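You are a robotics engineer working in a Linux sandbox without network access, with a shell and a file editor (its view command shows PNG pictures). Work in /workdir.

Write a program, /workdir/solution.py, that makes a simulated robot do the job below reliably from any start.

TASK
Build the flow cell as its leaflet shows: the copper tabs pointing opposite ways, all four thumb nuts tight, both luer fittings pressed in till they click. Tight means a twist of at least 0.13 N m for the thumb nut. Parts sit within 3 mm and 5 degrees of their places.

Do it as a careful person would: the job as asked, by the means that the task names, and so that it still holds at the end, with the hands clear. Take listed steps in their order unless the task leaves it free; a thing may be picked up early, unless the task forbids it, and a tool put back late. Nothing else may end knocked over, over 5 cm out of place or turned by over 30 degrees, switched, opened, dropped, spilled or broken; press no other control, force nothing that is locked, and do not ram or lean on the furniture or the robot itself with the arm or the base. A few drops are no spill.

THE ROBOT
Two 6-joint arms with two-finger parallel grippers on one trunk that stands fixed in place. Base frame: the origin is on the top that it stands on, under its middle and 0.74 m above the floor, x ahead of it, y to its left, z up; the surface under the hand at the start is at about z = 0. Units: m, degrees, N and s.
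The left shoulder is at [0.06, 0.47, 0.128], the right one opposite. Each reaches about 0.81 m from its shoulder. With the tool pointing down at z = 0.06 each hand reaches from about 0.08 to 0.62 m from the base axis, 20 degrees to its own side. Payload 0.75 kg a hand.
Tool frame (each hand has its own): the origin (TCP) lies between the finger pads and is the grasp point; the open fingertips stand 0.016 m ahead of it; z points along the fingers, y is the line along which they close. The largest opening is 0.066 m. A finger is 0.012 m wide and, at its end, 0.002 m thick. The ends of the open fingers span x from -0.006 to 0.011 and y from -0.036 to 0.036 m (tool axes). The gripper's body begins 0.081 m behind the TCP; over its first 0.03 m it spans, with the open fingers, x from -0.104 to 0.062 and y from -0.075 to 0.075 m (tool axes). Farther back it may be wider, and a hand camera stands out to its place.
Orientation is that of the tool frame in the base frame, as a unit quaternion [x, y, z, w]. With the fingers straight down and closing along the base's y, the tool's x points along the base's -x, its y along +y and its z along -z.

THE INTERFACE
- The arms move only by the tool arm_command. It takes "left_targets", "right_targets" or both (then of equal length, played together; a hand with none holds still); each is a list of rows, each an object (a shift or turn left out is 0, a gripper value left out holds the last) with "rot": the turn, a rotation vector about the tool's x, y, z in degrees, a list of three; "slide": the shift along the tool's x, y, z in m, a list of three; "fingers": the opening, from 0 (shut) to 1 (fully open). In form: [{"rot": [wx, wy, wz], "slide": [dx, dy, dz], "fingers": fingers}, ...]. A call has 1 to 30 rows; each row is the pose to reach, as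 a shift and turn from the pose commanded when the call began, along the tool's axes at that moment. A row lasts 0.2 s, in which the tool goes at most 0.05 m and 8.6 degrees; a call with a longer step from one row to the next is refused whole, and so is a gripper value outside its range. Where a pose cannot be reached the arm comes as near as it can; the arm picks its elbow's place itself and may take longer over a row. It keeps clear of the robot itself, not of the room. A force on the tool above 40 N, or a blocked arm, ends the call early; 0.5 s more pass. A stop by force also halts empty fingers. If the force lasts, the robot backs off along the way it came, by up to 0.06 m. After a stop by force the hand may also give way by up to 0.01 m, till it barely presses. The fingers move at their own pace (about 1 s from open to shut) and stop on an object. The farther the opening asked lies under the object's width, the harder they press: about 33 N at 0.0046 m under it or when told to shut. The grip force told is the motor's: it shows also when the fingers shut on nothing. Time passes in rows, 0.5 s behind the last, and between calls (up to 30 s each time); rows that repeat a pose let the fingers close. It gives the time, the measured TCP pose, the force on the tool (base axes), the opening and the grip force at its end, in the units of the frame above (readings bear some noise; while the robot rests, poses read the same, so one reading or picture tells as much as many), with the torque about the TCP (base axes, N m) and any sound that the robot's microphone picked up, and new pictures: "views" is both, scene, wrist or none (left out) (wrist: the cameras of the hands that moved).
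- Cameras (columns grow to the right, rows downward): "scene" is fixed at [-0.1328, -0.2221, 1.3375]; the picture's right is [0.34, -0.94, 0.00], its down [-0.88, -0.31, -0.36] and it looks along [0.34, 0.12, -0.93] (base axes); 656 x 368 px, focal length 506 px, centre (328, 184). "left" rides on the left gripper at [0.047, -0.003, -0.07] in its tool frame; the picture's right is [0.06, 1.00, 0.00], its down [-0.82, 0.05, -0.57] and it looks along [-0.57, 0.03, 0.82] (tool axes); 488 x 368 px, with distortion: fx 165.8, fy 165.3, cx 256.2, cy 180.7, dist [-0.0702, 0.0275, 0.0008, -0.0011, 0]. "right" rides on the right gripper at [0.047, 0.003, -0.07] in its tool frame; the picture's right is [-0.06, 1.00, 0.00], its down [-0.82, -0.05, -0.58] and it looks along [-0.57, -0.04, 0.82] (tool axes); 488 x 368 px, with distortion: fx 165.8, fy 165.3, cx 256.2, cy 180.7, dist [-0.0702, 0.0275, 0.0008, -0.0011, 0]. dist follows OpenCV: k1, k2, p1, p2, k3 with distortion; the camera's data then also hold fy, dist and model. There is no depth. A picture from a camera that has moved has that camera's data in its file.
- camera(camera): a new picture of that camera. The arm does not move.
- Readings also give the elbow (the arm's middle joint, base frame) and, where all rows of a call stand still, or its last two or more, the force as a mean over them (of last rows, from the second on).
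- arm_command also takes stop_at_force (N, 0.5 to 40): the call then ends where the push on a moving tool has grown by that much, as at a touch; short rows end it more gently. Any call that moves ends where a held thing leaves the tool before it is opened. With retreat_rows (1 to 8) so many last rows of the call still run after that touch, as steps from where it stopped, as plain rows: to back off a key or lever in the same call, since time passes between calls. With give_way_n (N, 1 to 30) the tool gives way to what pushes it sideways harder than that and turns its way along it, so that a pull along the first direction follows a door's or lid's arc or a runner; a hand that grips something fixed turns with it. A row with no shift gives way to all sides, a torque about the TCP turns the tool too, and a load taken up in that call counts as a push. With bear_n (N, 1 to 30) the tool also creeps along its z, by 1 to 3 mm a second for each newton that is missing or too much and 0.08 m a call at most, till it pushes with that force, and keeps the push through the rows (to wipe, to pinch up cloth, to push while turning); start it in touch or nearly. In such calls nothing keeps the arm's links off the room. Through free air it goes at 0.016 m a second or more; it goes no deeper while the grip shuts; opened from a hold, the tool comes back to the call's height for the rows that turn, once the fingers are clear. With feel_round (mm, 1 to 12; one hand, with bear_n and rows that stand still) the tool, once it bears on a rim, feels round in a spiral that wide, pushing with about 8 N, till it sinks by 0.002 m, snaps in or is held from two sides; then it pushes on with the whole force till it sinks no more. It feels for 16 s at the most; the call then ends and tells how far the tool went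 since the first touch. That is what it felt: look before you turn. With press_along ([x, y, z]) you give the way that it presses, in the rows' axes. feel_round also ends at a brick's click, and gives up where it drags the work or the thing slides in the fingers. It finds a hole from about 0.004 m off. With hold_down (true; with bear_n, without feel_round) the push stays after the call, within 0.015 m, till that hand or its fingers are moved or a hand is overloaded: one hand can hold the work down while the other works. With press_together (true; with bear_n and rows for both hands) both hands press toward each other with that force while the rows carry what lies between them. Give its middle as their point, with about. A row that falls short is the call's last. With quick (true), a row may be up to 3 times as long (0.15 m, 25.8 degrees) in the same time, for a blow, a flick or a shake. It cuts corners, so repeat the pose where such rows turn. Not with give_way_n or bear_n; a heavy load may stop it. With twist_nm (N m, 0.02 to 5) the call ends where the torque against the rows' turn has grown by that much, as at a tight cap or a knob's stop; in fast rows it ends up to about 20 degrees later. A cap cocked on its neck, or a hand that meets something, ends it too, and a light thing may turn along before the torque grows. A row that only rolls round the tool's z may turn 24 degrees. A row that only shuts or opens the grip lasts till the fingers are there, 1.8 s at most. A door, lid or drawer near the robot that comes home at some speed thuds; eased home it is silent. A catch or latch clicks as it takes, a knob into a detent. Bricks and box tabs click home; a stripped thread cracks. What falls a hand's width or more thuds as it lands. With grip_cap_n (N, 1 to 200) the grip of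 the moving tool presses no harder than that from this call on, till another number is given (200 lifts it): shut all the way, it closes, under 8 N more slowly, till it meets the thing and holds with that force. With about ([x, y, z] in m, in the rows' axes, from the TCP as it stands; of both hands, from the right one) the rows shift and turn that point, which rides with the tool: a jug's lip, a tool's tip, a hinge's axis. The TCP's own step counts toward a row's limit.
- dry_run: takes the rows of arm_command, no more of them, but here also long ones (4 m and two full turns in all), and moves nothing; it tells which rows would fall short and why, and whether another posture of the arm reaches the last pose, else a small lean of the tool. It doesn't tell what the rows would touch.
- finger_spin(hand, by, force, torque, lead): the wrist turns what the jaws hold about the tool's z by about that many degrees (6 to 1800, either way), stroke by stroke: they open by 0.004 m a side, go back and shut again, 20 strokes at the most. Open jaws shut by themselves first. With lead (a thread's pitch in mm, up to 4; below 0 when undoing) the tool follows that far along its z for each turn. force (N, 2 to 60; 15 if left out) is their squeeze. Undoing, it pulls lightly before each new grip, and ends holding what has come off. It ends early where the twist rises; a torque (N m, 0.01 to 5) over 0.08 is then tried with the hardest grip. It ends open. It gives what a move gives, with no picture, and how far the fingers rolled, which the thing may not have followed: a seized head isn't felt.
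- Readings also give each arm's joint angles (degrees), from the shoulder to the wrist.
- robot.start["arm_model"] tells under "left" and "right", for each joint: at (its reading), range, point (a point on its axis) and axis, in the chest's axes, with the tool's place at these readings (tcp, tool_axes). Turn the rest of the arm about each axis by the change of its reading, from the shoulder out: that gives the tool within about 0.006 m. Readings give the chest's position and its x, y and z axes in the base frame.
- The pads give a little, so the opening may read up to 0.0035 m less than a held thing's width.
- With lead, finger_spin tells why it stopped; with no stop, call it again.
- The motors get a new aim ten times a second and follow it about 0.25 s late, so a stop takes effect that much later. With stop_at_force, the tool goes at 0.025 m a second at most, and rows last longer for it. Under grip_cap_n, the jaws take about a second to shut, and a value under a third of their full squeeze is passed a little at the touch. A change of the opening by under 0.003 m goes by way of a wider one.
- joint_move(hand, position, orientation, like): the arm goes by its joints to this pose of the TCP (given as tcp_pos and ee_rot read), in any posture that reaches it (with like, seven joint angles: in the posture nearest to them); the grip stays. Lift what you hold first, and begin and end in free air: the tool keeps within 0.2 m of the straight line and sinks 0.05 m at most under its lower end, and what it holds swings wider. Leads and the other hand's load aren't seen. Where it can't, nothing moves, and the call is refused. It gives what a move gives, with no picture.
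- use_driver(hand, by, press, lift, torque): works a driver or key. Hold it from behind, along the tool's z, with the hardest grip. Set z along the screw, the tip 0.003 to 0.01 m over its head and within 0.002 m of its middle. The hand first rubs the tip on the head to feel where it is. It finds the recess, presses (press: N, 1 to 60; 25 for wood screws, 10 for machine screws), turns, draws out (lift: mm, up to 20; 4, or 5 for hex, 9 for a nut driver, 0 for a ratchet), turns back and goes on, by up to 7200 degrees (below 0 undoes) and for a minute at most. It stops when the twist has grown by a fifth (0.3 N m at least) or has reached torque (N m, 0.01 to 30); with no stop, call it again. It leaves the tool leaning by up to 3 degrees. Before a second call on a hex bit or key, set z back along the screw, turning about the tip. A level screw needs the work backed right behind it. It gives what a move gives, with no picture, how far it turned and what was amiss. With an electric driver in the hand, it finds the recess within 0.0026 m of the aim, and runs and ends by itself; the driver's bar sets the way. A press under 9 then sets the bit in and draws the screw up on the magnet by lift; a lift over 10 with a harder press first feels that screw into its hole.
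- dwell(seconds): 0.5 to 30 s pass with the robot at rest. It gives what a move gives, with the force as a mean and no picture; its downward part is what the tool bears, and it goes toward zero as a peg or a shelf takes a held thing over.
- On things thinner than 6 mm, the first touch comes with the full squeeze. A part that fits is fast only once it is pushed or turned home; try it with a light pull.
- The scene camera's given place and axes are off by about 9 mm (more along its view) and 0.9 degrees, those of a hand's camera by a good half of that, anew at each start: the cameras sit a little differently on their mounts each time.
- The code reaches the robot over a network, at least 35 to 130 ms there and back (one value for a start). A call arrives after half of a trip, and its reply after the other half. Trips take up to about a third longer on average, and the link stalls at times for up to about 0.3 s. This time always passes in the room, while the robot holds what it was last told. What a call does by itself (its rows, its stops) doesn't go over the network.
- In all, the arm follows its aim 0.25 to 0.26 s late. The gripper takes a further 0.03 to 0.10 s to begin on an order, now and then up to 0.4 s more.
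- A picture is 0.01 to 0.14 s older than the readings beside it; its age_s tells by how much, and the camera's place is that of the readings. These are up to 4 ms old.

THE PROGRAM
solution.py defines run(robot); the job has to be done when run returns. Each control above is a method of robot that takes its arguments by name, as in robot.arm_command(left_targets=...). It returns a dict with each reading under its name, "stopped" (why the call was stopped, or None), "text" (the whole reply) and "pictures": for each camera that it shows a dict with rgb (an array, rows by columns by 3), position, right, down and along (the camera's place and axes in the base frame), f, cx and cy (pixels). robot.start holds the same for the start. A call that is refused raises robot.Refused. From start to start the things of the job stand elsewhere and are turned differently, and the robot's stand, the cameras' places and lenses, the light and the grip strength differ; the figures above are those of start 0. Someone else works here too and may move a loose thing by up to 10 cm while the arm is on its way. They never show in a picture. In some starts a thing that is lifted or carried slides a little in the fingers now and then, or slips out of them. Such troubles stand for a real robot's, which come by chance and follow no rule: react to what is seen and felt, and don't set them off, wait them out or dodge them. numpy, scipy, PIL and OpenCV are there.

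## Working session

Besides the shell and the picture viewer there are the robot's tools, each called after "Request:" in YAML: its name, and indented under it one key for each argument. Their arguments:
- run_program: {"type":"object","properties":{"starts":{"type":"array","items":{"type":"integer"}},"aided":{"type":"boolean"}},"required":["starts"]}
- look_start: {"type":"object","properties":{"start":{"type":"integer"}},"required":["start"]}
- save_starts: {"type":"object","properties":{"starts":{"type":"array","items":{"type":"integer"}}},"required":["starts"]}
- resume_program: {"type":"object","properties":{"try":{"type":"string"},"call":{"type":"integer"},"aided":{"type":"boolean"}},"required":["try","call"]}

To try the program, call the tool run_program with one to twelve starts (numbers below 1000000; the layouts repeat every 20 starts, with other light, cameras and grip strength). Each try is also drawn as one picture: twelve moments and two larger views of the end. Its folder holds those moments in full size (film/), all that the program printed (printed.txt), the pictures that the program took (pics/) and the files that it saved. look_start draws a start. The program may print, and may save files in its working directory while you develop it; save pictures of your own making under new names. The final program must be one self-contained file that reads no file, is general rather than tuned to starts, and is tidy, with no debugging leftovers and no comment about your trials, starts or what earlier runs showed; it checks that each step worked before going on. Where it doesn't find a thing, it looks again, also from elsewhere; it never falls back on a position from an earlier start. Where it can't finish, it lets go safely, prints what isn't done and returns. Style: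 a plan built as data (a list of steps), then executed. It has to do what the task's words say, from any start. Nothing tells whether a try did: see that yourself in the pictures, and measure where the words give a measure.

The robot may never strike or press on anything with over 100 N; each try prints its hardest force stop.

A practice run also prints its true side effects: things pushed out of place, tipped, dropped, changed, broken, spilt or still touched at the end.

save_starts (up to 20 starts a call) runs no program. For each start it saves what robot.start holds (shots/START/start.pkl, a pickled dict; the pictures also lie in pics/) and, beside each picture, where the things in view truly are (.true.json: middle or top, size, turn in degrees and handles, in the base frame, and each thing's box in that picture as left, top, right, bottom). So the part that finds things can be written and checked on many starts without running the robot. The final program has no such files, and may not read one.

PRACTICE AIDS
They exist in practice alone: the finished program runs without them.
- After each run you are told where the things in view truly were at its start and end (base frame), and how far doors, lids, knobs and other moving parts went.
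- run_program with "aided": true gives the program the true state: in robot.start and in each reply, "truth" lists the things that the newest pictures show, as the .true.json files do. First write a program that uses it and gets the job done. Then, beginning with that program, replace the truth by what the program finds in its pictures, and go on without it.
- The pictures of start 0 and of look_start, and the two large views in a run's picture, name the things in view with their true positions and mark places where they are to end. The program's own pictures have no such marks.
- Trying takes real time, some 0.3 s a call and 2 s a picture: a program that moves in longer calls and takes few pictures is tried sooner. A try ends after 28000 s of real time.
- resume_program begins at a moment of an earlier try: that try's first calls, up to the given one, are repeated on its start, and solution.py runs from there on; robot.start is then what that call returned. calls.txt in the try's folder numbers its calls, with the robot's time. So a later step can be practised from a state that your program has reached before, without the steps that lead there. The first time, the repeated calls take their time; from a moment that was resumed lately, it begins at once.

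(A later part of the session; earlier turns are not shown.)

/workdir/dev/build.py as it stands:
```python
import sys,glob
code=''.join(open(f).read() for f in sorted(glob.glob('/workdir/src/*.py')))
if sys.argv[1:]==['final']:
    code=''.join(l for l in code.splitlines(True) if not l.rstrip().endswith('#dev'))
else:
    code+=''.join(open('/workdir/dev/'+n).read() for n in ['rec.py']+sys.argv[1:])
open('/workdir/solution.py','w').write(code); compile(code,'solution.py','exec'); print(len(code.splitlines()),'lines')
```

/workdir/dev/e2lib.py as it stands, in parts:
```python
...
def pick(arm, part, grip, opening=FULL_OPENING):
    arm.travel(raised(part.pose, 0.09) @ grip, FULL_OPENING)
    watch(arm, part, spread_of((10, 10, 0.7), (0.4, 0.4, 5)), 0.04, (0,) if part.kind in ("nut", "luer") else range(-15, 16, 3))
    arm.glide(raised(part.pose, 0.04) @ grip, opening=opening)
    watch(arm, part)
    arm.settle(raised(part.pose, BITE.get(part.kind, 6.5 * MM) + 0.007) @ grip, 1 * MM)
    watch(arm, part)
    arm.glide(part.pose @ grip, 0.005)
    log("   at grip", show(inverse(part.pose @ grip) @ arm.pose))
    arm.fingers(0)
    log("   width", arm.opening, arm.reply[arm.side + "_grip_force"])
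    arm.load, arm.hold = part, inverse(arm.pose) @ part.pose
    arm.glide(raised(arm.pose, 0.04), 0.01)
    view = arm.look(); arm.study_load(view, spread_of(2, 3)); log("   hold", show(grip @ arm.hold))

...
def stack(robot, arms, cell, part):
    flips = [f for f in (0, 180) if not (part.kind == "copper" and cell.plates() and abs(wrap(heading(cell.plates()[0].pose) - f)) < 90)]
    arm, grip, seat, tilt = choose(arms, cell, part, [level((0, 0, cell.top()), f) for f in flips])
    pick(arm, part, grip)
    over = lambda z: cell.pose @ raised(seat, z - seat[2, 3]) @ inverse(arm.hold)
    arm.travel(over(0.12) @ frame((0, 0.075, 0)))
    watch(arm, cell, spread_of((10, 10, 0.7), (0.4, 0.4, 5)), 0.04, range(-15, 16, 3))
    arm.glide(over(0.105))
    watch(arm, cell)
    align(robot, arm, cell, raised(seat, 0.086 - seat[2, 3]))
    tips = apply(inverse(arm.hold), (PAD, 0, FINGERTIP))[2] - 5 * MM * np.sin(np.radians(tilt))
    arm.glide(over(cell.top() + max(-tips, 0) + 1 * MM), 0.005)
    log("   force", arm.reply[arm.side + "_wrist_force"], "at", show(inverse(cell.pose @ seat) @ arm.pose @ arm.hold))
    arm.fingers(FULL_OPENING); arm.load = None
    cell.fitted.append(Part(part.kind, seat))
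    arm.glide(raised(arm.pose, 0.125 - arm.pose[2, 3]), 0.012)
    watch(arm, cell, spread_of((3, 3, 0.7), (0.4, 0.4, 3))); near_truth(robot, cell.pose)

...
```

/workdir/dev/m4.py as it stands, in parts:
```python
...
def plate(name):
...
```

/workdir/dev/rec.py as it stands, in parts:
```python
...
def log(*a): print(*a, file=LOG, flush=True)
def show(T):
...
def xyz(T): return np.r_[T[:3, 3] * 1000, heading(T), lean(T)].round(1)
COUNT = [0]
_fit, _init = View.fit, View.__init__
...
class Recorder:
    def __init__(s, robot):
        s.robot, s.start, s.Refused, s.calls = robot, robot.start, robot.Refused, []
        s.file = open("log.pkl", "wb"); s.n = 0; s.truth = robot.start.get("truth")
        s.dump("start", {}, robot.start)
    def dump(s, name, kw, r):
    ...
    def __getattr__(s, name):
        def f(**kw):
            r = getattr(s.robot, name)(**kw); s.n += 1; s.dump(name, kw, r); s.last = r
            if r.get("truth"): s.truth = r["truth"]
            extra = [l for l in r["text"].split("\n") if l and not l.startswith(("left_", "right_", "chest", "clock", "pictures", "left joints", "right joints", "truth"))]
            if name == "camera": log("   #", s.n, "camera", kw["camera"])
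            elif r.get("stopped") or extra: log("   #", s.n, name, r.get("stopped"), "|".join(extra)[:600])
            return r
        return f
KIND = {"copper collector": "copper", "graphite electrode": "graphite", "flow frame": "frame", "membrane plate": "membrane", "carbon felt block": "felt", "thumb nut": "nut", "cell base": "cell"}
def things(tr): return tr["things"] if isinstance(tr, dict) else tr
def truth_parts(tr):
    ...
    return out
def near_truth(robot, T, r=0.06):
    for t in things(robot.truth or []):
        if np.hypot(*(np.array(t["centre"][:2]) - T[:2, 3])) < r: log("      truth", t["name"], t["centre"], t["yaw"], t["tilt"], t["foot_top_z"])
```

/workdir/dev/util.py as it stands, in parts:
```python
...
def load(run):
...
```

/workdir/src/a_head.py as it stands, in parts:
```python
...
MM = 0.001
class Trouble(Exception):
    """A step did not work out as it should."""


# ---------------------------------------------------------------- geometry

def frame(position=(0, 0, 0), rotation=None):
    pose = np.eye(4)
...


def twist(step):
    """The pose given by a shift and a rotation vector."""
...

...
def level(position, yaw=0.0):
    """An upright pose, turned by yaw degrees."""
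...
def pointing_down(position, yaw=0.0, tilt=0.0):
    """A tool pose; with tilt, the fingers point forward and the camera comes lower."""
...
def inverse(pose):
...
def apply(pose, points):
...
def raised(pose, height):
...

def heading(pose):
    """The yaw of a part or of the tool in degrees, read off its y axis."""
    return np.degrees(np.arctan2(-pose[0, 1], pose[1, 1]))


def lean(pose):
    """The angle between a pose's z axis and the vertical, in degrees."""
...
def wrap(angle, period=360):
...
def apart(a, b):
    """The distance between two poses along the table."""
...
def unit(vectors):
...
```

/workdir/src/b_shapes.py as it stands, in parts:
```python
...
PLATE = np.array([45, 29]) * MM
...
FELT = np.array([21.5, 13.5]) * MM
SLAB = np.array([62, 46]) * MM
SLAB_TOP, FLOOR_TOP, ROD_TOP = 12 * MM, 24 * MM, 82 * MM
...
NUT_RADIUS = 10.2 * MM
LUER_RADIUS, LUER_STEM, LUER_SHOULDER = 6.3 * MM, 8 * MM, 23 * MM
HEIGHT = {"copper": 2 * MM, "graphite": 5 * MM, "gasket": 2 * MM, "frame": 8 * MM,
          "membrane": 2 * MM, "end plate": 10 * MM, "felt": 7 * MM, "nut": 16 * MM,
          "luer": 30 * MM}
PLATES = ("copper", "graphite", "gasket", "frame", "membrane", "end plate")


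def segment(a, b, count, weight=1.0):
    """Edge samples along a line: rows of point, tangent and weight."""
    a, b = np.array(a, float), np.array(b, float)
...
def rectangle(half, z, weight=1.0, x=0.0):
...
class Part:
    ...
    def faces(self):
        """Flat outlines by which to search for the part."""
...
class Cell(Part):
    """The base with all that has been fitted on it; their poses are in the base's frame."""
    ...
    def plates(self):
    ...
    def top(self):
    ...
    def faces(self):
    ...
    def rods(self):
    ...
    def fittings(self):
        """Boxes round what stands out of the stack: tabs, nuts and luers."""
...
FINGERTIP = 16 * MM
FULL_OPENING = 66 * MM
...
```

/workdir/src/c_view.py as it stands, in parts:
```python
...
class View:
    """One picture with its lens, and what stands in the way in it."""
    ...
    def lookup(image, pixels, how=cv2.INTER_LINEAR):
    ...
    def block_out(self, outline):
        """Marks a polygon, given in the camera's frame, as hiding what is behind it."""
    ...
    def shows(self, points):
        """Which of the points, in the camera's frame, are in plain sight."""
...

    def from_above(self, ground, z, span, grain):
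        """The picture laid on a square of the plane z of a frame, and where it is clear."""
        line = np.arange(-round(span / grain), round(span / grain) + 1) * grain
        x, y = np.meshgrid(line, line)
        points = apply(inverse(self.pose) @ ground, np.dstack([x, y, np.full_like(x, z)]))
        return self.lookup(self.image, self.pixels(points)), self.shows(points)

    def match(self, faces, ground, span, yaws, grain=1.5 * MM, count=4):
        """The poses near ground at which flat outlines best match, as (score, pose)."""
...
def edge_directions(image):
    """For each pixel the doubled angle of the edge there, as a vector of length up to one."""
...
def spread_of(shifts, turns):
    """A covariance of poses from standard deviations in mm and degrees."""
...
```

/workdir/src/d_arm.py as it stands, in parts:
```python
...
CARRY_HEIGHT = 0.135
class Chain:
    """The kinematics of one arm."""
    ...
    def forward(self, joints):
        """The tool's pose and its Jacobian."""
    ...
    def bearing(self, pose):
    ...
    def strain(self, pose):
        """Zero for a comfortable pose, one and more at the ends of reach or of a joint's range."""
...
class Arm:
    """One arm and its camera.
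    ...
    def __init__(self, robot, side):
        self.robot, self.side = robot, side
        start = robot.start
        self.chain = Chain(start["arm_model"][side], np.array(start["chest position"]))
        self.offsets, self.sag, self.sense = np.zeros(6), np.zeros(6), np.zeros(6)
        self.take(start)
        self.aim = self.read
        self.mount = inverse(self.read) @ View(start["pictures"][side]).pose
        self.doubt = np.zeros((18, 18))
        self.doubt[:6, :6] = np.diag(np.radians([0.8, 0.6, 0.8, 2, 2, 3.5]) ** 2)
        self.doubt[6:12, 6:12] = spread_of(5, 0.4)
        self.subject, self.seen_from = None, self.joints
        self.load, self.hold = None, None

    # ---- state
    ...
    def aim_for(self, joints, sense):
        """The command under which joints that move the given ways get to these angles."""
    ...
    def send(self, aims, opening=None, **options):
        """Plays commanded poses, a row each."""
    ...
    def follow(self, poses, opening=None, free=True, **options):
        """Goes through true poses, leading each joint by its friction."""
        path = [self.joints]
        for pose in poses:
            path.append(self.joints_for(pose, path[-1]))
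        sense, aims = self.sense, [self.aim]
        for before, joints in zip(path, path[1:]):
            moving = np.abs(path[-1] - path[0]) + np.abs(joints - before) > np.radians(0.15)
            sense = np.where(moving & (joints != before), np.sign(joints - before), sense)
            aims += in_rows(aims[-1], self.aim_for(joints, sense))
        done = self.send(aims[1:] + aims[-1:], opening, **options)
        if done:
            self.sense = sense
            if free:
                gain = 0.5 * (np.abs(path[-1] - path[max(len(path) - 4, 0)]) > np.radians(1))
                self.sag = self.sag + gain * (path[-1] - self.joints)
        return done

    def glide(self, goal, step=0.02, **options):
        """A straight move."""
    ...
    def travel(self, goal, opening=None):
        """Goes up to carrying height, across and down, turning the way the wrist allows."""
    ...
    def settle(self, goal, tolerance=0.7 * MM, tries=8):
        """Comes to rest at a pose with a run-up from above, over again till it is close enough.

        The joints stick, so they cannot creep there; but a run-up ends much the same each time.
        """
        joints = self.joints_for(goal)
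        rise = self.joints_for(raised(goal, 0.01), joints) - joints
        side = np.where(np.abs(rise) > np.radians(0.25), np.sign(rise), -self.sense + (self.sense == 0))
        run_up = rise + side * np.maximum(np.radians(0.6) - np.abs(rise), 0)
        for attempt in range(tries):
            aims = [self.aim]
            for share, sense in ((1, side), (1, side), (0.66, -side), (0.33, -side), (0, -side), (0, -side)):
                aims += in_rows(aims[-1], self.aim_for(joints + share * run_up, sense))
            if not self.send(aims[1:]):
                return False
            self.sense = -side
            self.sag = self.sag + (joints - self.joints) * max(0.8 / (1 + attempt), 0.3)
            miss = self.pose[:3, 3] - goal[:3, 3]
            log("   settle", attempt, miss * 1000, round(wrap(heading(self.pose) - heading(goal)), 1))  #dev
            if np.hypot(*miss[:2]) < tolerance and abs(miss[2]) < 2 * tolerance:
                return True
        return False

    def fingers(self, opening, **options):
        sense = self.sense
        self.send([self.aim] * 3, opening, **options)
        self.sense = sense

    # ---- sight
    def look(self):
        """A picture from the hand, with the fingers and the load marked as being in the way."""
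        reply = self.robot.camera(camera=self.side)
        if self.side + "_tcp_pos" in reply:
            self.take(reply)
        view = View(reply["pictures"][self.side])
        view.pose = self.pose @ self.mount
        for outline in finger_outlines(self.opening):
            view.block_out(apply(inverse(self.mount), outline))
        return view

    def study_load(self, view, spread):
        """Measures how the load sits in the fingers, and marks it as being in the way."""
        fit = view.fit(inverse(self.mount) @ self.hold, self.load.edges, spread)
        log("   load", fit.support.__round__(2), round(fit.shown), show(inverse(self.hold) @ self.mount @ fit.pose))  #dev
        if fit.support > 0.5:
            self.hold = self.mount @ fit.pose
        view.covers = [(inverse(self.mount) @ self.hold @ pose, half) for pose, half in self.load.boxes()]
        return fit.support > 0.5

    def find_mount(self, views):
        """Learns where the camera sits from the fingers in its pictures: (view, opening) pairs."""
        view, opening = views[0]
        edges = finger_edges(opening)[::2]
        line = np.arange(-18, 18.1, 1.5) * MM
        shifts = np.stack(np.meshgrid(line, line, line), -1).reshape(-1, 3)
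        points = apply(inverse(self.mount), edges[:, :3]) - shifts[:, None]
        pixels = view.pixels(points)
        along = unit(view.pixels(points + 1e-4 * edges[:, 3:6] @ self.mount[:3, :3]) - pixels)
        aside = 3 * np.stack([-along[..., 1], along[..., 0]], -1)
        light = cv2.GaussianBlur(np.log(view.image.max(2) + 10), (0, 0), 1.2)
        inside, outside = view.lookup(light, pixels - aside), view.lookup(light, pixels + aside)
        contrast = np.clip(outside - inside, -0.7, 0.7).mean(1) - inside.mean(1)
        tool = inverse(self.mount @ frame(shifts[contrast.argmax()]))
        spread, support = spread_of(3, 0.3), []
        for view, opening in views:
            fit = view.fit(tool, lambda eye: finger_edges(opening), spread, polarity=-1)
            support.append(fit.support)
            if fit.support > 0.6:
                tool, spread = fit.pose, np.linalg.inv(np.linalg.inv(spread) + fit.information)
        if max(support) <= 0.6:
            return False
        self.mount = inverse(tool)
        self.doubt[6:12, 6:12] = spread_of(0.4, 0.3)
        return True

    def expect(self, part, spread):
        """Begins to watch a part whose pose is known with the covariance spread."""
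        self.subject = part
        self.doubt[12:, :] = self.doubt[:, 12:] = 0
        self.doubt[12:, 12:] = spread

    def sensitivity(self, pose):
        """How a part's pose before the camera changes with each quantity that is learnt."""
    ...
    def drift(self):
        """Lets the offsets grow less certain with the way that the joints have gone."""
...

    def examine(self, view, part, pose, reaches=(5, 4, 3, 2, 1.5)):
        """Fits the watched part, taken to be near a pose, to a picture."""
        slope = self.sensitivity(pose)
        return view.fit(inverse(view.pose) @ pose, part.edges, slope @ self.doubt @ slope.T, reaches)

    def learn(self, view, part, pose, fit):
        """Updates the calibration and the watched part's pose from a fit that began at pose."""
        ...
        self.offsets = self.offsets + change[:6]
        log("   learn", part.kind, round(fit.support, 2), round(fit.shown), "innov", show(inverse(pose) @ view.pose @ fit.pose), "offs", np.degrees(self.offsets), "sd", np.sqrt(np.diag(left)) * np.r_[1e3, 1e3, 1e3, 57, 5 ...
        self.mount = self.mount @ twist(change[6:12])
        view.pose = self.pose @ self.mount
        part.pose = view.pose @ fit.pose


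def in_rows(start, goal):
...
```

View /workdir/tmp/a.png

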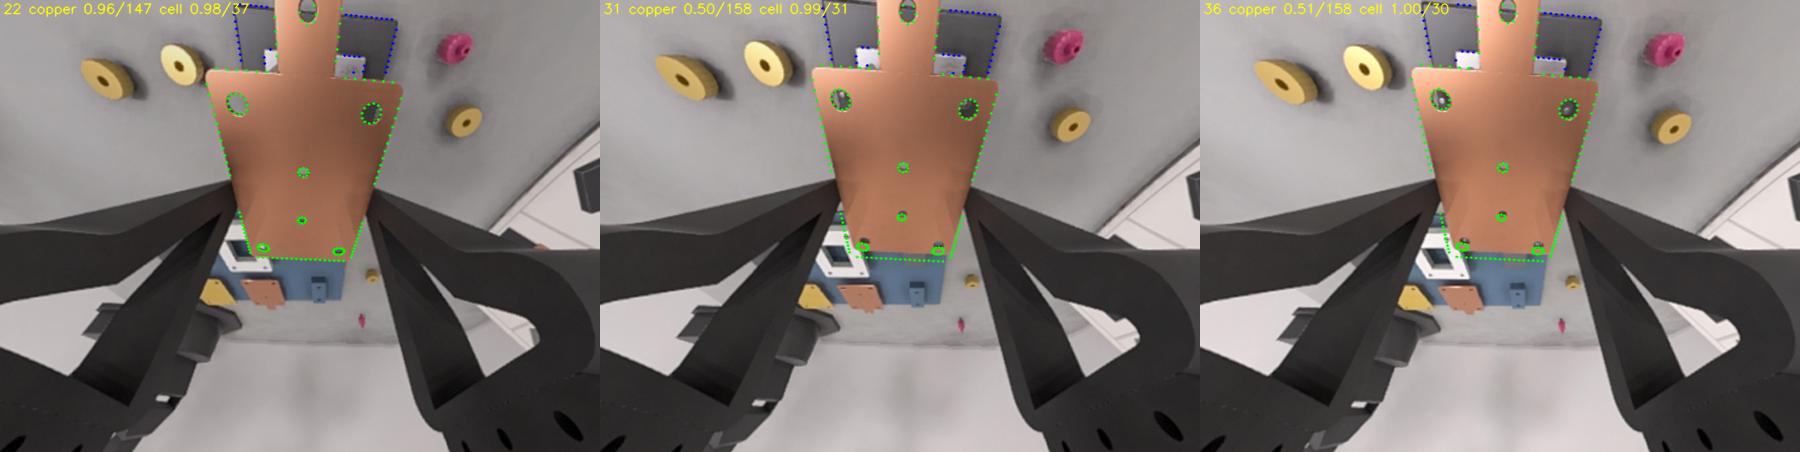

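```bash
cd /workdir && python3 - <<'E'
p='src/a_head.py'; s=open(p).read()
s=s.replace('''    """A step did not work out as it should."""
''','''    """A step did not work out as it should."""


class Dropped(Trouble):
    """The part has left the fingers."""
''')
s=s.replace('''def heading(pose):''','''def at_height(pose, z):
    return raised(pose, z - pose[2, 3])


def heading(pose):''')
open(p,'w').write(s)

p='src/c_view.py'; s=open(p).read()
s=s.replace('''    def from_above(self, ground''','''    def grope(self, pose, shape, spread, samples=1500, count=5):
        """Like fit, for a first pose that may be far off: tries the best of many poses round it."""
        steps = np.random.default_rng(0).multivariate_normal(np.zeros(6), spread, samples)
        poses = np.array([pose @ twist(step) for step in steps])
        edges = shape(inverse(pose)[:3, 3])
        edges = edges[edges[:, 6] >= 0.5]
        points = edges[:, :3] @ poses[:, :3, :3].transpose(0, 2, 1) + poses[:, None, :3, 3]
        pixels = self.pixels(points)
        along = self.pixels(points + 1e-4 * edges[:, 3:6] @ poses[:, :3, :3].transpose(0, 2, 1))
        x, y = np.moveaxis(unit(along - pixels), -1, 0)
        field = self.lookup(cv2.GaussianBlur(edge_directions(self.image), (0, 0), 1.2), pixels)
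        seen = self.lookup(self.clear, pixels)
        agreement = (field[..., 0] * (y * y - x * x) - field[..., 1] * 2 * x * y) * seen
        scores = agreement.sum(1) / (seen.sum(1) + 0.2 * len(edges))
        fits = [self.fit(poses[i], shape, spread) for i in np.argsort(-scores)[:count]]
        return max(fits, key=lambda fit: fit.support)

    def from_above(self, ground''')
open(p,'w').write(s)

p='src/d_arm.py'; s=open(p).read()
a=s.index('    def study_load'); b=s.index('    def find_mount')
s=s[:a]+'''    def study_load(self, view):
        """Measures how the load sits in the fingers, and marks it as being in the way."""
        pose, shape = inverse(self.mount) @ self.hold, self.load.edges
        stiff = 3 if self.load.kind in PLATES else 1.5
        fit = view.fit(pose, shape, spread_of(1, stiff))
        if fit.support < 0.75:
            wide = view.grope(pose, shape, spread_of((3, 1, 3), (2, 6, 1)))
            log("   grope", round(fit.support, 2), round(wide.support, 2))  #dev
            fit = wide if wide.support > fit.support + 0.1 else fit
        log("   load", round(fit.support, 2), round(fit.shown), show(inverse(self.hold) @ self.mount @ fit.pose))  #dev
        if fit.support > 0.55:
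            self.hold = self.mount @ fit.pose
        view.covers = [(inverse(self.mount) @ self.hold @ pose, half) for pose, half in self.load.boxes()]

'''+s[b:]
s=s.replace('''            view.block_out(apply(inverse(self.mount), outline))
        return view
''','''            view.block_out(apply(inverse(self.mount), outline))
        if self.load:
            self.study_load(view)
        self.drift()
        self.view = view
        return view
''')
a=s.index('    def examine'); b=s.index('    def learn')
s=s[:a]+'''    def behold(self, view, part, poses=None, least=0.7):
        """Fits the watched part to a picture from some first poses, and learns from the best fit."""
        tried = []
        for pose in poses or [part.pose]:
            slope = self.sensitivity(pose)
            tried.append((view.fit(inverse(view.pose) @ pose, part.edges, slope @ self.doubt @ slope.T), pose))
        fit, pose = max(tried, key=lambda pair: pair[0].support)
        if fit.support < least:
            log("   NOT SEEN", part.kind, round(fit.support, 2), round(fit.shown))  #dev
            return False
        self.learn(view, part, pose, fit)
        self.sightings[part] = self.joints, fit.pose
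        return True

    def recall(self, part):
        """Where this arm last saw a part, by all that it has learnt since."""
        joints, pose = self.sightings[part]
        pose = self.chain.forward(joints + self.offsets)[0] @ self.mount @ pose
        return level((*pose[:2, 3], part.pose[2, 3]), heading(pose))

'''+s[b:]
s=s.replace('''        self.subject, self.seen_from = None, self.joints
        self.load, self.hold = None, None
''','''        self.seen_from, self.sightings = self.joints, {}
        self.view, self.load, self.hold = None, None, None
''')
s=s.replace('''    def expect(self, part, spread):
        """Begins to watch a part whose pose is known with the covariance spread."""
        self.subject = part
''','''    def expect(self, spread):
        """Begins to watch another part, whose pose is known with the covariance spread."""
''')
s=s.replace('''        self.sense = np.zeros(6)
        self.aim = self.aim_for(self.joints, self.sense)
        return self.reply
''','''        self.sense = np.zeros(6)
        self.aim = self.read if self.reply["stopped"] else self.aim_for(self.joints, self.sense)
        if self.load and self.opening < GRIP_WIDTH[self.load.kind] / 2:
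            part, self.load = self.load, None
            part.pose = self.pose @ self.hold
            raise Dropped(f"the {part.kind} slipped out of the fingers")
        return self.reply
''')
s=s.replace('''                self.sag = self.sag + gain * (path[-1] - self.joints)
''','''                self.sag = np.clip(self.sag + gain * (path[-1] - self.joints), -0.03, 0.03)
''')
s=s.replace('''            self.sag = self.sag + (joints - self.joints) * max(0.8 / (1 + attempt), 0.3)
''','''            gain = max(0.7 / (1 + attempt), 0.25)
            self.sag = np.clip(self.sag + gain * (joints - self.joints), -0.03, 0.03)
''')
s=s.replace('''    def fingers(self, opening, **options):
        sense = self.sense
        self.send([self.aim] * 3, opening, **options)
        self.sense = sense
''','''    def fingers(self, opening, **options):
        sense = self.sense
        self.send([self.aim], opening, **options)
        self.sense = sense
''')
s=s.replace('''"offs", np.degrees(self.offsets), "sd", np.sqrt(np.diag(left)) * np.r_[1e3, 1e3, 1e3, 57, 57, 57])  #dev''','''"offs", np.degrees(self.offsets), "sd", np.sqrt(np.diag(left))[:3] * 1e3)  #dev''')
s=s.replace('''        part.pose = view.pose @ fit.pose
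''','''        part.pose = view.pose @ fit.pose
        log("      ->", xyz(part.pose))  #dev
''')
open(p,'w').write(s)

p='src/b_shapes.py'; s=open(p).read()
s=s.replace('''PLATES = ("copper", "graphite", "gasket", "frame", "membrane", "end plate")
''','''PLATES = ("copper", "graphite", "gasket", "frame", "membrane", "end plate")
ROUND = ("nut", "luer")
GRIP_WIDTH = {**dict.fromkeys(PLATES, 2 * PLATE[1]), "felt": 2 * FELT[1],
              "nut": 2 * NUT_RADIUS, "luer": 2 * LUER_RADIUS}
''')
open(p,'w').write(s)
E
cat > src/f_skills.py <<'E'


# ---------------------------------------------------------------- skills

PAD = 3.5 * MM
BITE = {"felt": 4.5 * MM, "nut": 10 * MM, "luer": 18 * MM, "frame": 9 * MM, "end plate": 10 * MM}
LOOSELY, RESTING = spread_of((10, 10, 0.7), (0.3, 0.3, 5)), spread_of((2, 2, 0.7), (0.3, 0.3, 1.5))


def grip_on(kind, turn, tilt):
    """A tool pose in a part's frame that holds the part between the fingertips."""
    tips = HEIGHT[kind] - BITE.get(kind, 9.5 * MM)
    return pointing_down((0, 0, tips + 3 * MM), turn, tilt) @ frame((-PAD, 0, 3 * MM - FINGERTIP))


def opening_for(kind):
    return min(GRIP_WIDTH[kind] + 12 * MM, FULL_OPENING)


def awkwardness(arm, pose):
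    """How unfit a tool pose is for an arm, together with the pose above it."""
    turned = abs(wrap(heading(pose) - arm.chain.bearing(pose)))
    above = at_height(pose, max(pose[2, 3] + 0.03, 0.115))
    return max(arm.chain.strain(pose), arm.chain.strain(above)) ** 2 + turned / 600


class Builder:
    """Knows where the parts lie and carries out the steps."""

    def __init__(self, robot):
        self.robot = robot
        self.arms = [Arm(robot, side) for side in ("left", "right")]
        self.cell, self.loose = None, []

    # ---- getting about

    def park(self, arm):
        side = 1 if arm.side == "left" else -1
        goal = pointing_down((0.3, 0.42 * side, 0.25), -20 * side)
        if apart(arm.pose, goal) > 0.03:
            arm.travel(goal)

    def take_turn(self, arm):
        for other in self.arms:
            if other is not arm:
                self.park(other)

    def get_ready(self):
        for arm in self.arms:
            views = [(View(self.robot.start["pictures"][arm.side]), arm.opening)]
            self.park(arm)
            arm.fingers(0.03)
            views.append((arm.look(), arm.opening))
            views[-1][0].clear[3:-3, 3:-3] = 1
            if not arm.find_mount(views):
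                raise Trouble(f"the {arm.side} camera doesn't show its fingers")
            log("mount", show(arm.mount))  #dev

    # ---- choosing

    def choose(self, part, place, ways, yaws=None):
        """The best arm, grip and seat for bringing a part to a place on the cell."""
        options = []
        turns = range(0, 360, 30 if part.kind in ROUND else 180)
        for arm in self.arms:
            for tilt in (0, 10, 20, 28, 35):
                grips = {turn: grip_on(part.kind, turn, tilt) for turn in turns}
                taking = {turn: awkwardness(arm, part.pose @ grips[turn]) for turn in turns}
                giving = {way: awkwardness(arm, self.cell.pose @ level(place, way) @ grips[0]) for way in ways}
                options += [(taking[turn] + giving[way] + tilt / 50, arm, grips[turn], level(place, way - turn))
                            for turn in turns for way in ways if yaws is None or (way - turn) % 360 in yaws]
        return min(options, key=lambda option: option[0])

    # ---- seeing

    def find(self, arm, part, span, yaws):
        view = arm.look()
        arm.expect(LOOSELY)
        grain = 0.8 * MM if part.kind in ROUND else 1.5 * MM
        poses = [pose for _, pose in view.match(part.faces(), part.pose, span, yaws, grain)]
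        return arm.behold(view, part, poses)

    def vantage(self, arm):
        """The tool pose near the cell from which most of it shows past the fingers and the load."""
        cell, options = self.cell, []
        rim = apply(cell.pose, rectangle(SLAB + 10 * MM, SLAB_TOP)[:, :3])
        yaw = heading(arm.pose) if apart(arm.pose, cell.pose) < 0.05 else arm.chain.bearing(
            pointing_down(cell.pose[:3, 3]))
        for turn in (0, 45, -45, 90, -90):
            for x in (-0.06, -0.03, 0, 0.03, 0.06):
                for y in (0, 0.07, -0.07, 0.13, -0.13):
                    pose = level(cell.pose[:3, 3], yaw + turn) @ pointing_down((x, y, 0.16))
                    shown = arm.view.shows(apply(inverse(pose @ arm.mount), rim)[None]).mean()
                    options.append((np.hypot(x, y) + abs(turn) / 900 - shown, pose))
        options.sort(key=lambda option: option[0])
        return next(pose for _, pose in options if arm.chain.strain(pose) < 0.9)

    def find_cell(self, arm):
        arm.travel(self.vantage(arm))
        if not (self.find(arm, self.cell, 0.04, range(-15, 16, 3))
                or self.find(arm, self.cell, 0.13, range(-60, 61, 4))):
            raise Trouble("the base isn't where it was")

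    def come_over(self, arm, seat):
        """Brings the load high over its seat, with the cell in sight."""
        cell = self.cell
        for fresh in (cell not in arm.sightings, True):
            if fresh:
                arm.look()
                self.find_cell(arm)
            else:
                cell.pose = arm.recall(cell)
                arm.expect(RESTING)
            arm.travel(cell.pose @ at_height(seat, ROD_TOP + 0.025) @ inverse(arm.hold))
            if arm.behold(arm.look(), cell):
                return
        raise Trouble("the base doesn't show under the hand")

    def watch_plate(self, arm, plate, least=0.6):
        """Measures a plate of the stack past the rods and what is on them."""
        view = arm.look()
        boxes = self.cell.rods() + self.cell.fittings()
        view.covers += [(inverse(view.pose) @ self.cell.pose @ pose, half) for pose, half in boxes]
        return arm.behold(view, plate, least=least)

    # ---- handling

    def pick(self, arm, part, grip):
        yaws = (0,) if part.kind in ROUND else range(-15, 16, 3)
        arm.travel(raised(part.pose, 0.08) @ grip, FULL_OPENING)
        if not self.find(arm, part, 0.04, yaws):
            raise Trouble(f"the {part.kind} isn't where it was")
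        clear = HEIGHT[part.kind] - (grip @ (PAD, 0, FINGERTIP, 1))[2] + 8 * MM
        arm.glide(raised(part.pose, clear + 0.015) @ grip, opening=opening_for(part.kind))
        for _ in range(3):
            if not arm.behold(arm.look(), part):
                raise Trouble(f"the {part.kind} doesn't show from near by")
            way = apart(arm.pose, part.pose @ grip)
            arm.settle(raised(part.pose, clear) @ grip, 1.3 * MM, 5)
            if way < 6 * MM:
                break
        arm.glide(part.pose @ grip, 0.006)
        log("   at grip", show(inverse(part.pose @ grip) @ arm.pose))  #dev
        arm.fingers(0)
        log("   width", arm.opening, arm.reply[arm.side + "_grip_force"])  #dev
        if abs(arm.opening - GRIP_WIDTH[part.kind] + 1 * MM) > 3 * MM:
            arm.fingers(opening_for(part.kind))
            raise Trouble(f"the fingers didn't get hold of the {part.kind}")
        arm.load, arm.hold = part, inverse(arm.pose) @ part.pose
        arm.hold[1, 3] = 0
        self.loose.remove(part)

    def align(self, arm, target, seat, watch, tolerance):
        """Holds the load at a pose in a target's frame, as the camera sees the two."""
        for _ in range(4):
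            arm.settle(target.pose @ seat @ inverse(arm.hold), tolerance, 5)
            if not watch():
                raise Trouble(f"the {target.kind} is out of sight")
            miss = inverse(target.pose @ seat) @ arm.pose @ arm.hold
            log("   miss", show(miss))  #dev
            if np.hypot(*miss[:2, 3]) < tolerance + 0.2 * MM and lean(miss) < 2:
                if abs(heading(miss)) < 0.8 or arm.load.kind in ROUND:
                    return

    def let_go(self, arm, seat):
        part, arm.load = arm.load, None
        arm.fingers(opening_for(part.kind))
        self.cell.fitted.append(Part(part.kind, seat))
        arm.glide(at_height(arm.pose, CARRY_HEIGHT), 0.015)

    # ---- steps

    def stack(self, kind):
        """Threads a plate onto the four rods."""
        cell = self.cell
        tabs = [round(heading(plate.pose) + 180) % 360 for plate in cell.plates() if plate.kind == "copper"]
        options = [(*self.choose(part, (0, 0, cell.top()), (0, 180), tabs if tabs and kind == "copper" else None), part)
                   for part in self.loose if part.kind == kind]
        cost, arm, grip, seat, part = min(options, key=lambda option: option[0])
        log("STEP", kind, arm.side, round(cost, 2), "tilt", round(180 - lean(grip)), "call", self.robot.n)  #dev
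        self.take_turn(arm)
        self.pick(arm, part, grip)
        self.come_over(arm, seat)
        watch = lambda: arm.behold(arm.look(), cell)
        for _ in range(4):
            self.align(arm, cell, at_height(seat, ROD_TOP + 6 * MM), watch, 0.8 * MM)
            arm.glide(cell.pose @ at_height(seat, ROD_TOP - 10 * MM) @ inverse(arm.hold), 0.004, free=False)
            watch()
            miss = inverse(cell.pose @ seat) @ arm.pose @ arm.hold
            log("   threaded?", show(miss), arm.reply[arm.side + "_wrist_force"])  #dev
            if seat[2, 3] + miss[2, 3] < ROD_TOP - 6 * MM and lean(miss) < 3:
                break
            arm.glide(raised(arm.pose, 0.025), 0.008)
        else:
            raise Trouble(f"the {kind} won't go onto the rods")
        tips = apply(inverse(arm.hold), [(PAD + x, 0, FINGERTIP) for x in (-5 * MM, 5 * MM)])[:, 2].min()
        arm.glide(cell.pose @ raised(seat, max(-tips, 0) + 1 * MM) @ inverse(arm.hold), 0.007, free=False)
        log("   down", show(inverse(cell.pose @ seat) @ arm.pose @ arm.hold), arm.reply[arm.side + "_wrist_force"])  #dev
        self.let_go(arm, seat)
        if not watch():
            raise Trouble(f"the {kind} doesn't lie flat on the stack")
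        near_truth(self.robot, cell.pose, kind)  #dev

    def inlay(self, kind):
        """Sets the felt into the window of the topmost frame."""
        cell = self.cell
        options = [(*self.choose(part, cell.plates()[-1].pose[:3, 3], (0, 180)), part)
                   for part in self.loose if part.kind == kind]
        cost, arm, grip, seat, part = min(options, key=lambda option: option[0])
        log("STEP", kind, arm.side, round(cost, 2), "tilt", round(180 - lean(grip)), "call", self.robot.n)  #dev
        self.take_turn(arm)
        self.pick(arm, part, grip)
        self.come_over(arm, seat)
        window = Part("frame", cell.pose @ seat)
        arm.expect(spread_of((1, 1, 0.5), (0.3, 0.3, 1)))
        watch = lambda: self.watch_plate(arm, window)
        arm.glide(raised(window.pose, 0.03) @ inverse(arm.hold))
        watch()
        for _ in range(4):
            self.align(arm, window, frame((0, 0, HEIGHT["frame"] + 4 * MM)), watch, 0.5 * MM)
            arm.glide(window.pose @ inverse(arm.hold), 0.003, free=False)
            watch()
            miss = inverse(window.pose) @ arm.pose @ arm.hold
            log("   inlaid?", show(miss), arm.reply[arm.side + "_wrist_force"])  #dev
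            near_truth(self.robot, cell.pose, kind)  #dev
            if miss[2, 3] < HEIGHT["frame"] - 1.3 * MM:
                break
            arm.glide(raised(arm.pose, 0.012), 0.006)
        else:
            raise Trouble("the felt won't go into the window")
        self.let_go(arm, seat)
        arm.look()
        near_truth(self.robot, cell.pose, kind)  #dev
E
python3 - <<'E'
p='/workdir/dev/rec.py'; s=open(p).read()
a=s.index('def near_truth')
s=s[:a]+'''def near_truth(robot, T, kind=None, r=0.07):
    for t in things(robot.truth or []):
        if np.hypot(*(np.array(t["centre"][:2]) - T[:2, 3])) < r and (kind is None or KIND.get(t["name"], t["name"]) in (kind, "cell")): log("      truth", t["name"], t["centre"], t["yaw"], t["tilt"], t["foot_top_z"])
def save(b):
    ids = {id(b.cell): "cell"}
    plain = lambda p: (p.kind, p.pose)
    state = dict(arms=[{k: v for k, v in a.__dict__.items() if k not in ("robot", "chain", "reply", "load", "view", "sightings")} | {"chain": a.chain.__dict__, "load": a.load and plain(a.load), "sight": a.sightings.get(b.cell)} for a in b.arms],
                 cell=(b.cell.pose, [plain(p) for p in b.cell.fitted]), loose=[plain(p) for p in b.loose], extra={k: v for k, v in b.__dict__.items() if k not in ("robot", "arms", "cell", "loose")})
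    pickle.dump(state, open(f"state{b.robot.n + b.robot.base}.pkl", "wb")); log("SAVED", b.robot.n + b.robot.base, "clock", b.robot.last["clock"], "real", round(time.time() - T0), {k: (v[0], round(v[1])) for k, v in SPENT.items()})
def restore(robot, run, call):
    state = pickle.load(open(f"/workdir/runs/{run}/state{call}.pkl", "rb")); robot.base = call
    b = Builder.__new__(Builder); b.robot, b.arms = robot, []; b.__dict__.update(state["extra"])
    b.cell = Cell("cell", state["cell"][0], [Part(*p) for p in state["cell"][1]]); b.loose = [Part(*p) for p in state["loose"]]
    for d in state["arms"]:
        a = Arm.__new__(Arm); a.__dict__.update(d); a.robot = robot; a.chain = Chain.__new__(Chain); a.chain.__dict__.update(d["chain"]); a.load = d["load"] and Part(*d["load"])
        a.view, a.sightings = None, {b.cell: d["sight"]} if d["sight"] else {}; b.arms.append(a)
    return b
'''
s=s.replace("COUNT = [0]","T0, SPENT = time.time(), {}").replace('"cell base": "cell"}','"cell base": "cell", "luer fitting": "luer"}')
s=s.replace('s.n = 0;','s.n = s.base = 0;')
s=s.replace("r = getattr(s.robot, name)(**kw); s.n += 1;","t = time.time(); r = getattr(s.robot, name)(**kw); e = SPENT.setdefault(name, [0, 0]); e[0] += 1; e[1] += time.time() - t; s.n += 1;")
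s=s.replace('"right joints", "truth"))]','"right joints", "truth", "stops so far"))]')
open(p,'w').write(s)
E
cat > dev/e3.py <<'E'

def run(robot):
    robot = Recorder(robot)
    b = Builder(robot); b.get_ready()
    robot.camera(camera="scene")
    parts = truth_parts(robot.truth); b.cell = [p for p in parts if p.kind == "cell"][0]; b.loose = [p for p in parts if p.kind != "cell"]
    try:
        for kind in ("copper", "graphite", "gasket", "frame", "membrane", "frame", "felt", "gasket", "graphite", "copper", "end plate"):
            (b.inlay if kind == "felt" else b.stack)(kind)
            save(b)
    except Trouble as t:
        log("TROUBLE", t); print("TROUBLE", t); save(b); robot.camera(camera="scene"); near_truth(robot, b.cell.pose, None, 1)
E
python3 dev/build.py e3.py
```

```text
1149 lines
```

Request:
run_program:
  starts: [0,1]
  aided: true

```text
start 0: the program ran to its end; ended at 24 s after 18 calls; force stops 0; side effects: none; picture: runs/010_start0/film.png
truly, at the start (base frame, m): cell base middle [0.305, -0.03, 0.041], turned -90.0 degrees; copper collector middle [0.229, 0.242, 0.016], turned 97.0 degrees; graphite electrode middle [0.14, -0.186, 0.018], turned -84.0 degrees; gasket middle [0.335, 0.119, 0.016], turned -83.0 degrees; flow frame middle [0.245, 0.108, 0.019], turned -83.0 degrees; membrane plate middle [0.153, -0.31, 0.016], turned -84.0 degrees; flow frame middle [0.23, -0.177, 0.019], turned -84.0 degrees; gasket middle [0.409, 0.254, 0.016], turned -83.0 degrees; graphite electrode middle [0.424, 0.13, 0.018], turned -83.0 degrees; copper collector middle [0.244, -0.311, 0.016], turned -84.0 degrees; end plate middle [0.32, 0.243, 0.02], turned -83.0 degrees; carbon felt block middle [0.319,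 -0.167, 0.019], turned -84.0 degrees; thumb nut middle [0.418, -0.017, 0.008], turned -139.0 degrees; thumb nut middle [0.168, -0.009, 0.008], turned -121.0 degrees; thumb nut middle [0.409, -0.242, 0.008], turned 90.0 degrees; thumb nut middle [0.221, 0.003, 0.008], turned 112.0 degrees
truly, at the end (base frame, m): cell base middle [0.305, -0.03, 0.041], turned -90.0 degrees; copper collector middle [0.229, 0.242, 0.016], turned 97.0 degrees; graphite electrode middle [0.14, -0.186, 0.018], turned -84.0 degrees; gasket middle [0.335, 0.119, 0.016], turned -83.0 degrees; flow frame middle [0.245, 0.108, 0.019], turned -83.0 degrees; membrane plate middle [0.153, -0.31, 0.016], turned -84.0 degrees; flow frame middle [0.23, -0.177, 0.019], turned -84.0 degrees; gasket middle [0.409, 0.254, 0.016], turned -83.0 degrees; graphite electrode middle [0.424, 0.13, 0.018], turned -83.0 degrees; copper collector middle [0.242, -0.311, 0.016], turned -85.0 degrees; end plate middle [0.32, 0.243, 0.02], turned -83.0 degrees; carbon felt block middle [0.319, -0.167, 0.019], turned -84.0 degrees; thumb nut middle [0.418, -0.017, 0.008], turned -139.0 degrees; thumb nut middle [0.168, -0.009, 0.008], turned -121.0 degrees; thumb nut middle [0.409, -0.242, 0.008], turned 90.0 degrees; thumb nut middle [0.221, 0.003, 0.008], turned 112.0 degrees
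TROUBLE the copper slipped out of the fingers

start 1: the program crashed; ended at 45 s after 30 calls; force stops 0; side effects: none; picture: runs/010_start1/film.png
truly, at the start (base frame, m): cell base middle [0.239, -0.125, 0.041], turned -89.0 degrees; copper collector middle [0.234, 0.219, 0.016], turned 70.0 degrees; graphite electrode middle [0.26, -0.275, 0.018], turned -90.0 degrees; gasket middle [0.273, 0.062, 0.016], turned -110.0 degrees; flow frame middle [0.188, 0.092, 0.019], turned -110.0 degrees; membrane plate middle [0.26, -0.4, 0.016], turned -90.0 degrees; flow frame middle [0.35, -0.275, 0.019], turned -90.0 degrees; gasket middle [0.4, 0.149, 0.016], turned -110.0 degrees; graphite electrode middle [0.357, 0.031, 0.018], turned -110.0 degrees; copper collector middle [0.35, -0.41, 0.016], turned -90.0 degrees; end plate middle [0.315, 0.179, 0.02], turned -110.0 degrees; carbon felt block middle [0.44, -0.275, 0.019], turned -90.0 degrees; thumb nut middle [0.395, -0.177, 0.008], turned 164.0 degrees; thumb nut middle [0.465, -0.164, 0.008], turned 155.0 degrees; thumb nut middle [0.319, -0.175, 0.008], turned 44.0 degrees; thumb nut middle [0.365, -0.112, 0.008], turned 125.0 degrees
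truly, at the end (base frame, m): cell base middle [0.239, -0.125, 0.041], turned -89.0 degrees; copper collector middle [0.234, 0.219, 0.016], turned 70.0 degrees; graphite electrode middle [0.26, -0.275, 0.018], turned -90.0 degrees; gasket middle [0.273, 0.062, 0.016], turned -110.0 degrees; flow frame middle [0.188, 0.092, 0.019], turned -110.0 degrees; membrane plate middle [0.26, -0.4, 0.016], turned -90.0 degrees; flow frame middle [0.35, -0.275, 0.019], turned -90.0 degrees; gasket middle [0.4, 0.149, 0.016], turned -110.0 degrees; graphite electrode middle [0.357, 0.031, 0.018], turned -110.0 degrees; copper collector middle [0.24, -0.136, 0.025], turned -89.0 degrees; end plate middle [0.315, 0.179, 0.02], turned -110.0 degrees; carbon felt block middle [0.44, -0.275, 0.019], turned -90.0 degrees; thumb nut middle [0.395, -0.177, 0.008], turned 164.0 degrees; thumb nut middle [0.465, -0.164, 0.008], turned 155.0 degrees; thumb nut middle [0.319, -0.175, 0.008], turned 44.0 degrees; thumb nut middle [0.365, -0.112, 0.008], turned 125.0 degrees
Traceback (most recent call last):
  File "solution.py", line 1147, in run
    save(b)
    ~~~~^^^
  File "solution.py", line 1129, in save
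    pickle.dump(state, open(f"state{b.robot.n + b.robot.base}.pkl", "wb")); log("SAVED", b.robot.n + b.robot.base, "clock", b.robot.last["clock"], "real", round(time.time() - T0), {k: (v[0], round(v[1])) for k, v in SPENT.items()})
                                                                                                                            ~~~~~~~~~~~~^^^^^^^^^
KeyError: 'clock'
```

```bash
cd /workdir; for R in $(ls -d runs/* | tail -2); do echo $R; grep -E "STEP|miss|thread|inlaid|down|SAVED|NOT|grope|TROUBLE|arm_command" $R/trace.txt | cut -c1-200; done
```

```text
runs/010_start0
STEP copper right 0.14 tilt 0 call 7
   # 17 arm_command stopped in row 8 (right hand): the held thing left the tool; the commanded pose is now the measured one stopped in row 8 (right hand): the held thing left the tool; the commanded p
TROUBLE the copper slipped out of the fingers
SAVED 17 clock 23.6 real 24 {'arm_command': (11, 15), 'camera': (6, 7)}
runs/010_start1
STEP copper right 0.17 tilt 0 call 7
   miss [-0.8  0.4  0.1  0.3  0.  -0.2]
   threaded? [-0.8  0.4 49.7  0.4  0.3 -0.2] [0.9, 1.3, 1.5]
   down [-1.1  0.5 10.3  0.5  0.4 -0.1] [-0.8, 2.9, 2.4]
```

```bash
cd /workdir && cat runs/010_start0/trace.txt | cut -c1-250; cat runs/010_start0/calls.txt | cut -c1-200; cd dev; python3 - <<'E'
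from util import *
L=load('010_start0')
for i in (15,16,17): print(i,L[i][0],[ (np.round(x['slide'],3).tolist(),x.get('fingers')) for x in L[i][1].get('right_targets',[])]); print(L[i][2]['text'])
print(L[18][2].keys())
E
```

```text
   # 3 camera left
mount [ 45.3   2.7 -68.3 -28.1 -26.2  83.5]
   # 6 camera right
mount [ 54.   -1.5 -71.4 -26.7 -28.8  89.9]
   # 7 camera scene
STEP copper right 0.14 tilt 0 call 7
   # 9 camera right
   learn copper 0.99 180 innov [-0.2 -0.5  0.2 -0.7 -0.4  0.6] offs [-0.  -0.   0.1 -0.1 -0.8  0.2] sd [0.1 0.1 0.4]
      -> [ 245.5 -301.8   15.   -83.6    0. ]
   # 11 camera right
   learn copper 0.99 180 innov [-0.5  0.2 -0.1 -0.1 -0.2 -0. ] offs [-0.1 -0.1  0.2  0.1 -1.   0. ] sd [0.1 0.1 0.2]
      -> [ 245.8 -300.7   14.9  -83.6    0.1]
   settle 0 [-0.6  1.6 -0.5] 0.0
   settle 1 [-0.6  0.7 -0.1] -0.1
   at grip [-0.2 -0.6  0.3 -0.2 -0.2  0.3]
   width 0.0572 32.2
   # 16 camera right
   load 0.96 164 [-0.   0.  -0.2  0.1  0.  -0.1]
   # 17 arm_command stopped in row 8 (right hand): the held thing left the tool; the commanded pose is now the measured one stopped in row 8 (right hand): the held thing left the tool; the commanded pose is now the measured one
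TROUBLE the copper slipped out of the fingers
SAVED 17 clock 23.6 real 24 {'arm_command': (11, 15), 'camera': (6, 7)}
   # 18 camera scene
      truth cell base [0.305, -0.03, 0.041] -90.0 0 [0.0, 0.082]
      truth copper collector [0.229, 0.242, 0.016] 97.0 0 [0.015, 0.017]
      truth graphite electrode [0.14, -0.186, 0.018] -84.0 0 [0.015, 0.02]
      truth gasket [0.335, 0.119, 0.016] -83.0 0 [0.015, 0.017]
      truth flow frame [0.245, 0.108, 0.019] -83.0 0 [0.015, 0.023]
      truth membrane plate [0.153, -0.31, 0.016] -84.0 0 [0.015, 0.017]
      truth flow frame [0.23, -0.177, 0.019] -84.0 0 [0.015, 0.023]
      truth gasket [0.409, 0.254, 0.016] -83.0 0 [0.015, 0.017]
      truth graphite electrode [0.424, 0.13, 0.018] -83.0 0 [0.015, 0.02]
      truth copper collector [0.242, -0.311, 0.016] -85.0 0 [0.015, 0.017]
      truth end plate [0.32, 0.243, 0.02] -83.0 0 [0.015, 0.025]
      truth carbon felt block [0.319, -0.167, 0.019] -84.0 0 [0.015, 0.022]
      truth thumb nut [0.418, -0.017, 0.008] -139.0 0 [0.0, 0.016]
      truth thumb nut [0.168, -0.009, 0.008] -121.0 0 [0.0, 0.016]
      truth thumb nut [0.409, -0.242, 0.008] 90.0 0 [0.0, 0.016]
      truth thumb nut [0.221, 0.003, 0.008] 112.0 0 [0.0, 0.016]
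1 2.9 s arm_command
2 4.0 s arm_command
3 4.1 s camera
4 7.3 s arm_command
5 8.5 s arm_command
6 8.5 s camera
7 9.1 s camera
8 13.1 s arm_command
9 13.1 s camera
10 14.8 s arm_command
11 14.9 s camera
12 16.7 s arm_command
13 18.5 s arm_command
14 19.9 s arm_command
15 21.3 s arm_command
16 21.4 s camera
17 23.6 s arm_command
18 23.6 s camera
15 arm_command [([0.0, 0.0, 0.0], 0.0)]
clock: 21.3
left_tcp_pos: [0.2985, 0.4217, 0.2511]
left_ee_rot: [0.172, 0.985, -0.008, 0.002]
left_wrist_force: [1.3, -1.9, 0.8]
left_mean force: [1.69, -1.01, 0.63]
left_torque: [-0.02, -0.02, 0.06]
left_grip_width: 0.03
left_grip_force: 0.1
left_joint angles: [10.7, -21.9, 0.0, 107.7, 1.0, 94.1, -9.1]
left_elbow: [0.0029, 0.4808, 0.4271]
right_tcp_pos: [0.2437, -0.2988, 0.0228]
right_ee_rot: [0.745, -0.667, -0.003, 0.009]
right_wrist_force: [1.3, 1.1, 6.5]
right_mean force: [0.69, 1.03, 3.98]
right_torque: [-0.01, 0.25, 0.01]
right_grip_width: 0.0572
right_grip_force: 32.2
right_joint angles: [42.7, -3.9, 0.0, 137.9, 0.4, 47.0, -53.9]
right_elbow: [0.0865, -0.4422, 0.4316]
right joints allow a turn about the tool's z of: [230.0, -120.0]
chest position: [0.0001, -0.0, 0.1281]
chest axes: [[1.0, 0.0, 0.0], [0.0, 1.0, -0.0001], [0.0, 0.0001, 1.0]]
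16 camera []
taken
17 arm_command [([-0.005, -0.004, -0.03], None), ([-0.004, -0.003, -0.053], None), ([-0.004, -0.002, -0.075], None), ([-0.003, -0.001, -0.098], None), ([-0.002, -0.0, -0.12], None), ([-0.036, 0.005, -0.119], None), ([-0.069, 0.011, -0.122], None), ([-0.102, 0.017, -0.126], None), ([-0.135, 0.023, -0.129], None), ([-0.169, 0.028, -0.132], None), ([-0.202, 0.034, -0.135], None), ([-0.235, 0.04, -0.139], None), ([-0.268, 0.046, -0.142], None), ([-0.268, 0.046, -0.142], None), ([-0.268, 0.046, -0.142], None)]
clock: 23.6
left_tcp_pos: [0.2986, 0.4217, 0.251]
left_ee_rot: [0.172, 0.985, -0.008, 0.002]
left_wrist_force: [0.8, -0.4, 0.2]
left_torque: [0.02, 0.06, 0.04]
left_grip_width: 0.03
left_grip_force: 0.1
left_joint angles: [10.7, -21.9, 0.0, 107.7, 1.0, 94.0, -9.1]
left_elbow: [0.0029, 0.4808, 0.4271]
right_tcp_pos: [0.2419, -0.2863, 0.1358]
right_ee_rot: [0.741, -0.671, -0.001, 0.006]
right_wrist_force: [2.7, 4.3, 1.6]
right_torque: [0.0, 0.05, -0.04]
right_grip_width: 0.0
right_grip_force: 20.1
right_joint angles: [45.2, -15.5, 0.0, 124.5, 0.1, 71.7, -50.6]
right_elbow: [0.0451, -0.4845, 0.4351]
right joints allow a turn about the tool's z of: [220.0, -120.0]
chest position: [0.0001, -0.0, 0.1281]
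chest axes: [[1.0, 0.0, 0.0], [0.0, 1.0, 0.0], [0.0, 0.0, 1.0]]
stopped in row 8 (right hand): the held thing left the tool; the commanded pose is now the measured one
dict_keys(['stopped', 'text', 'taken', 'truth', 'pictures'])
```

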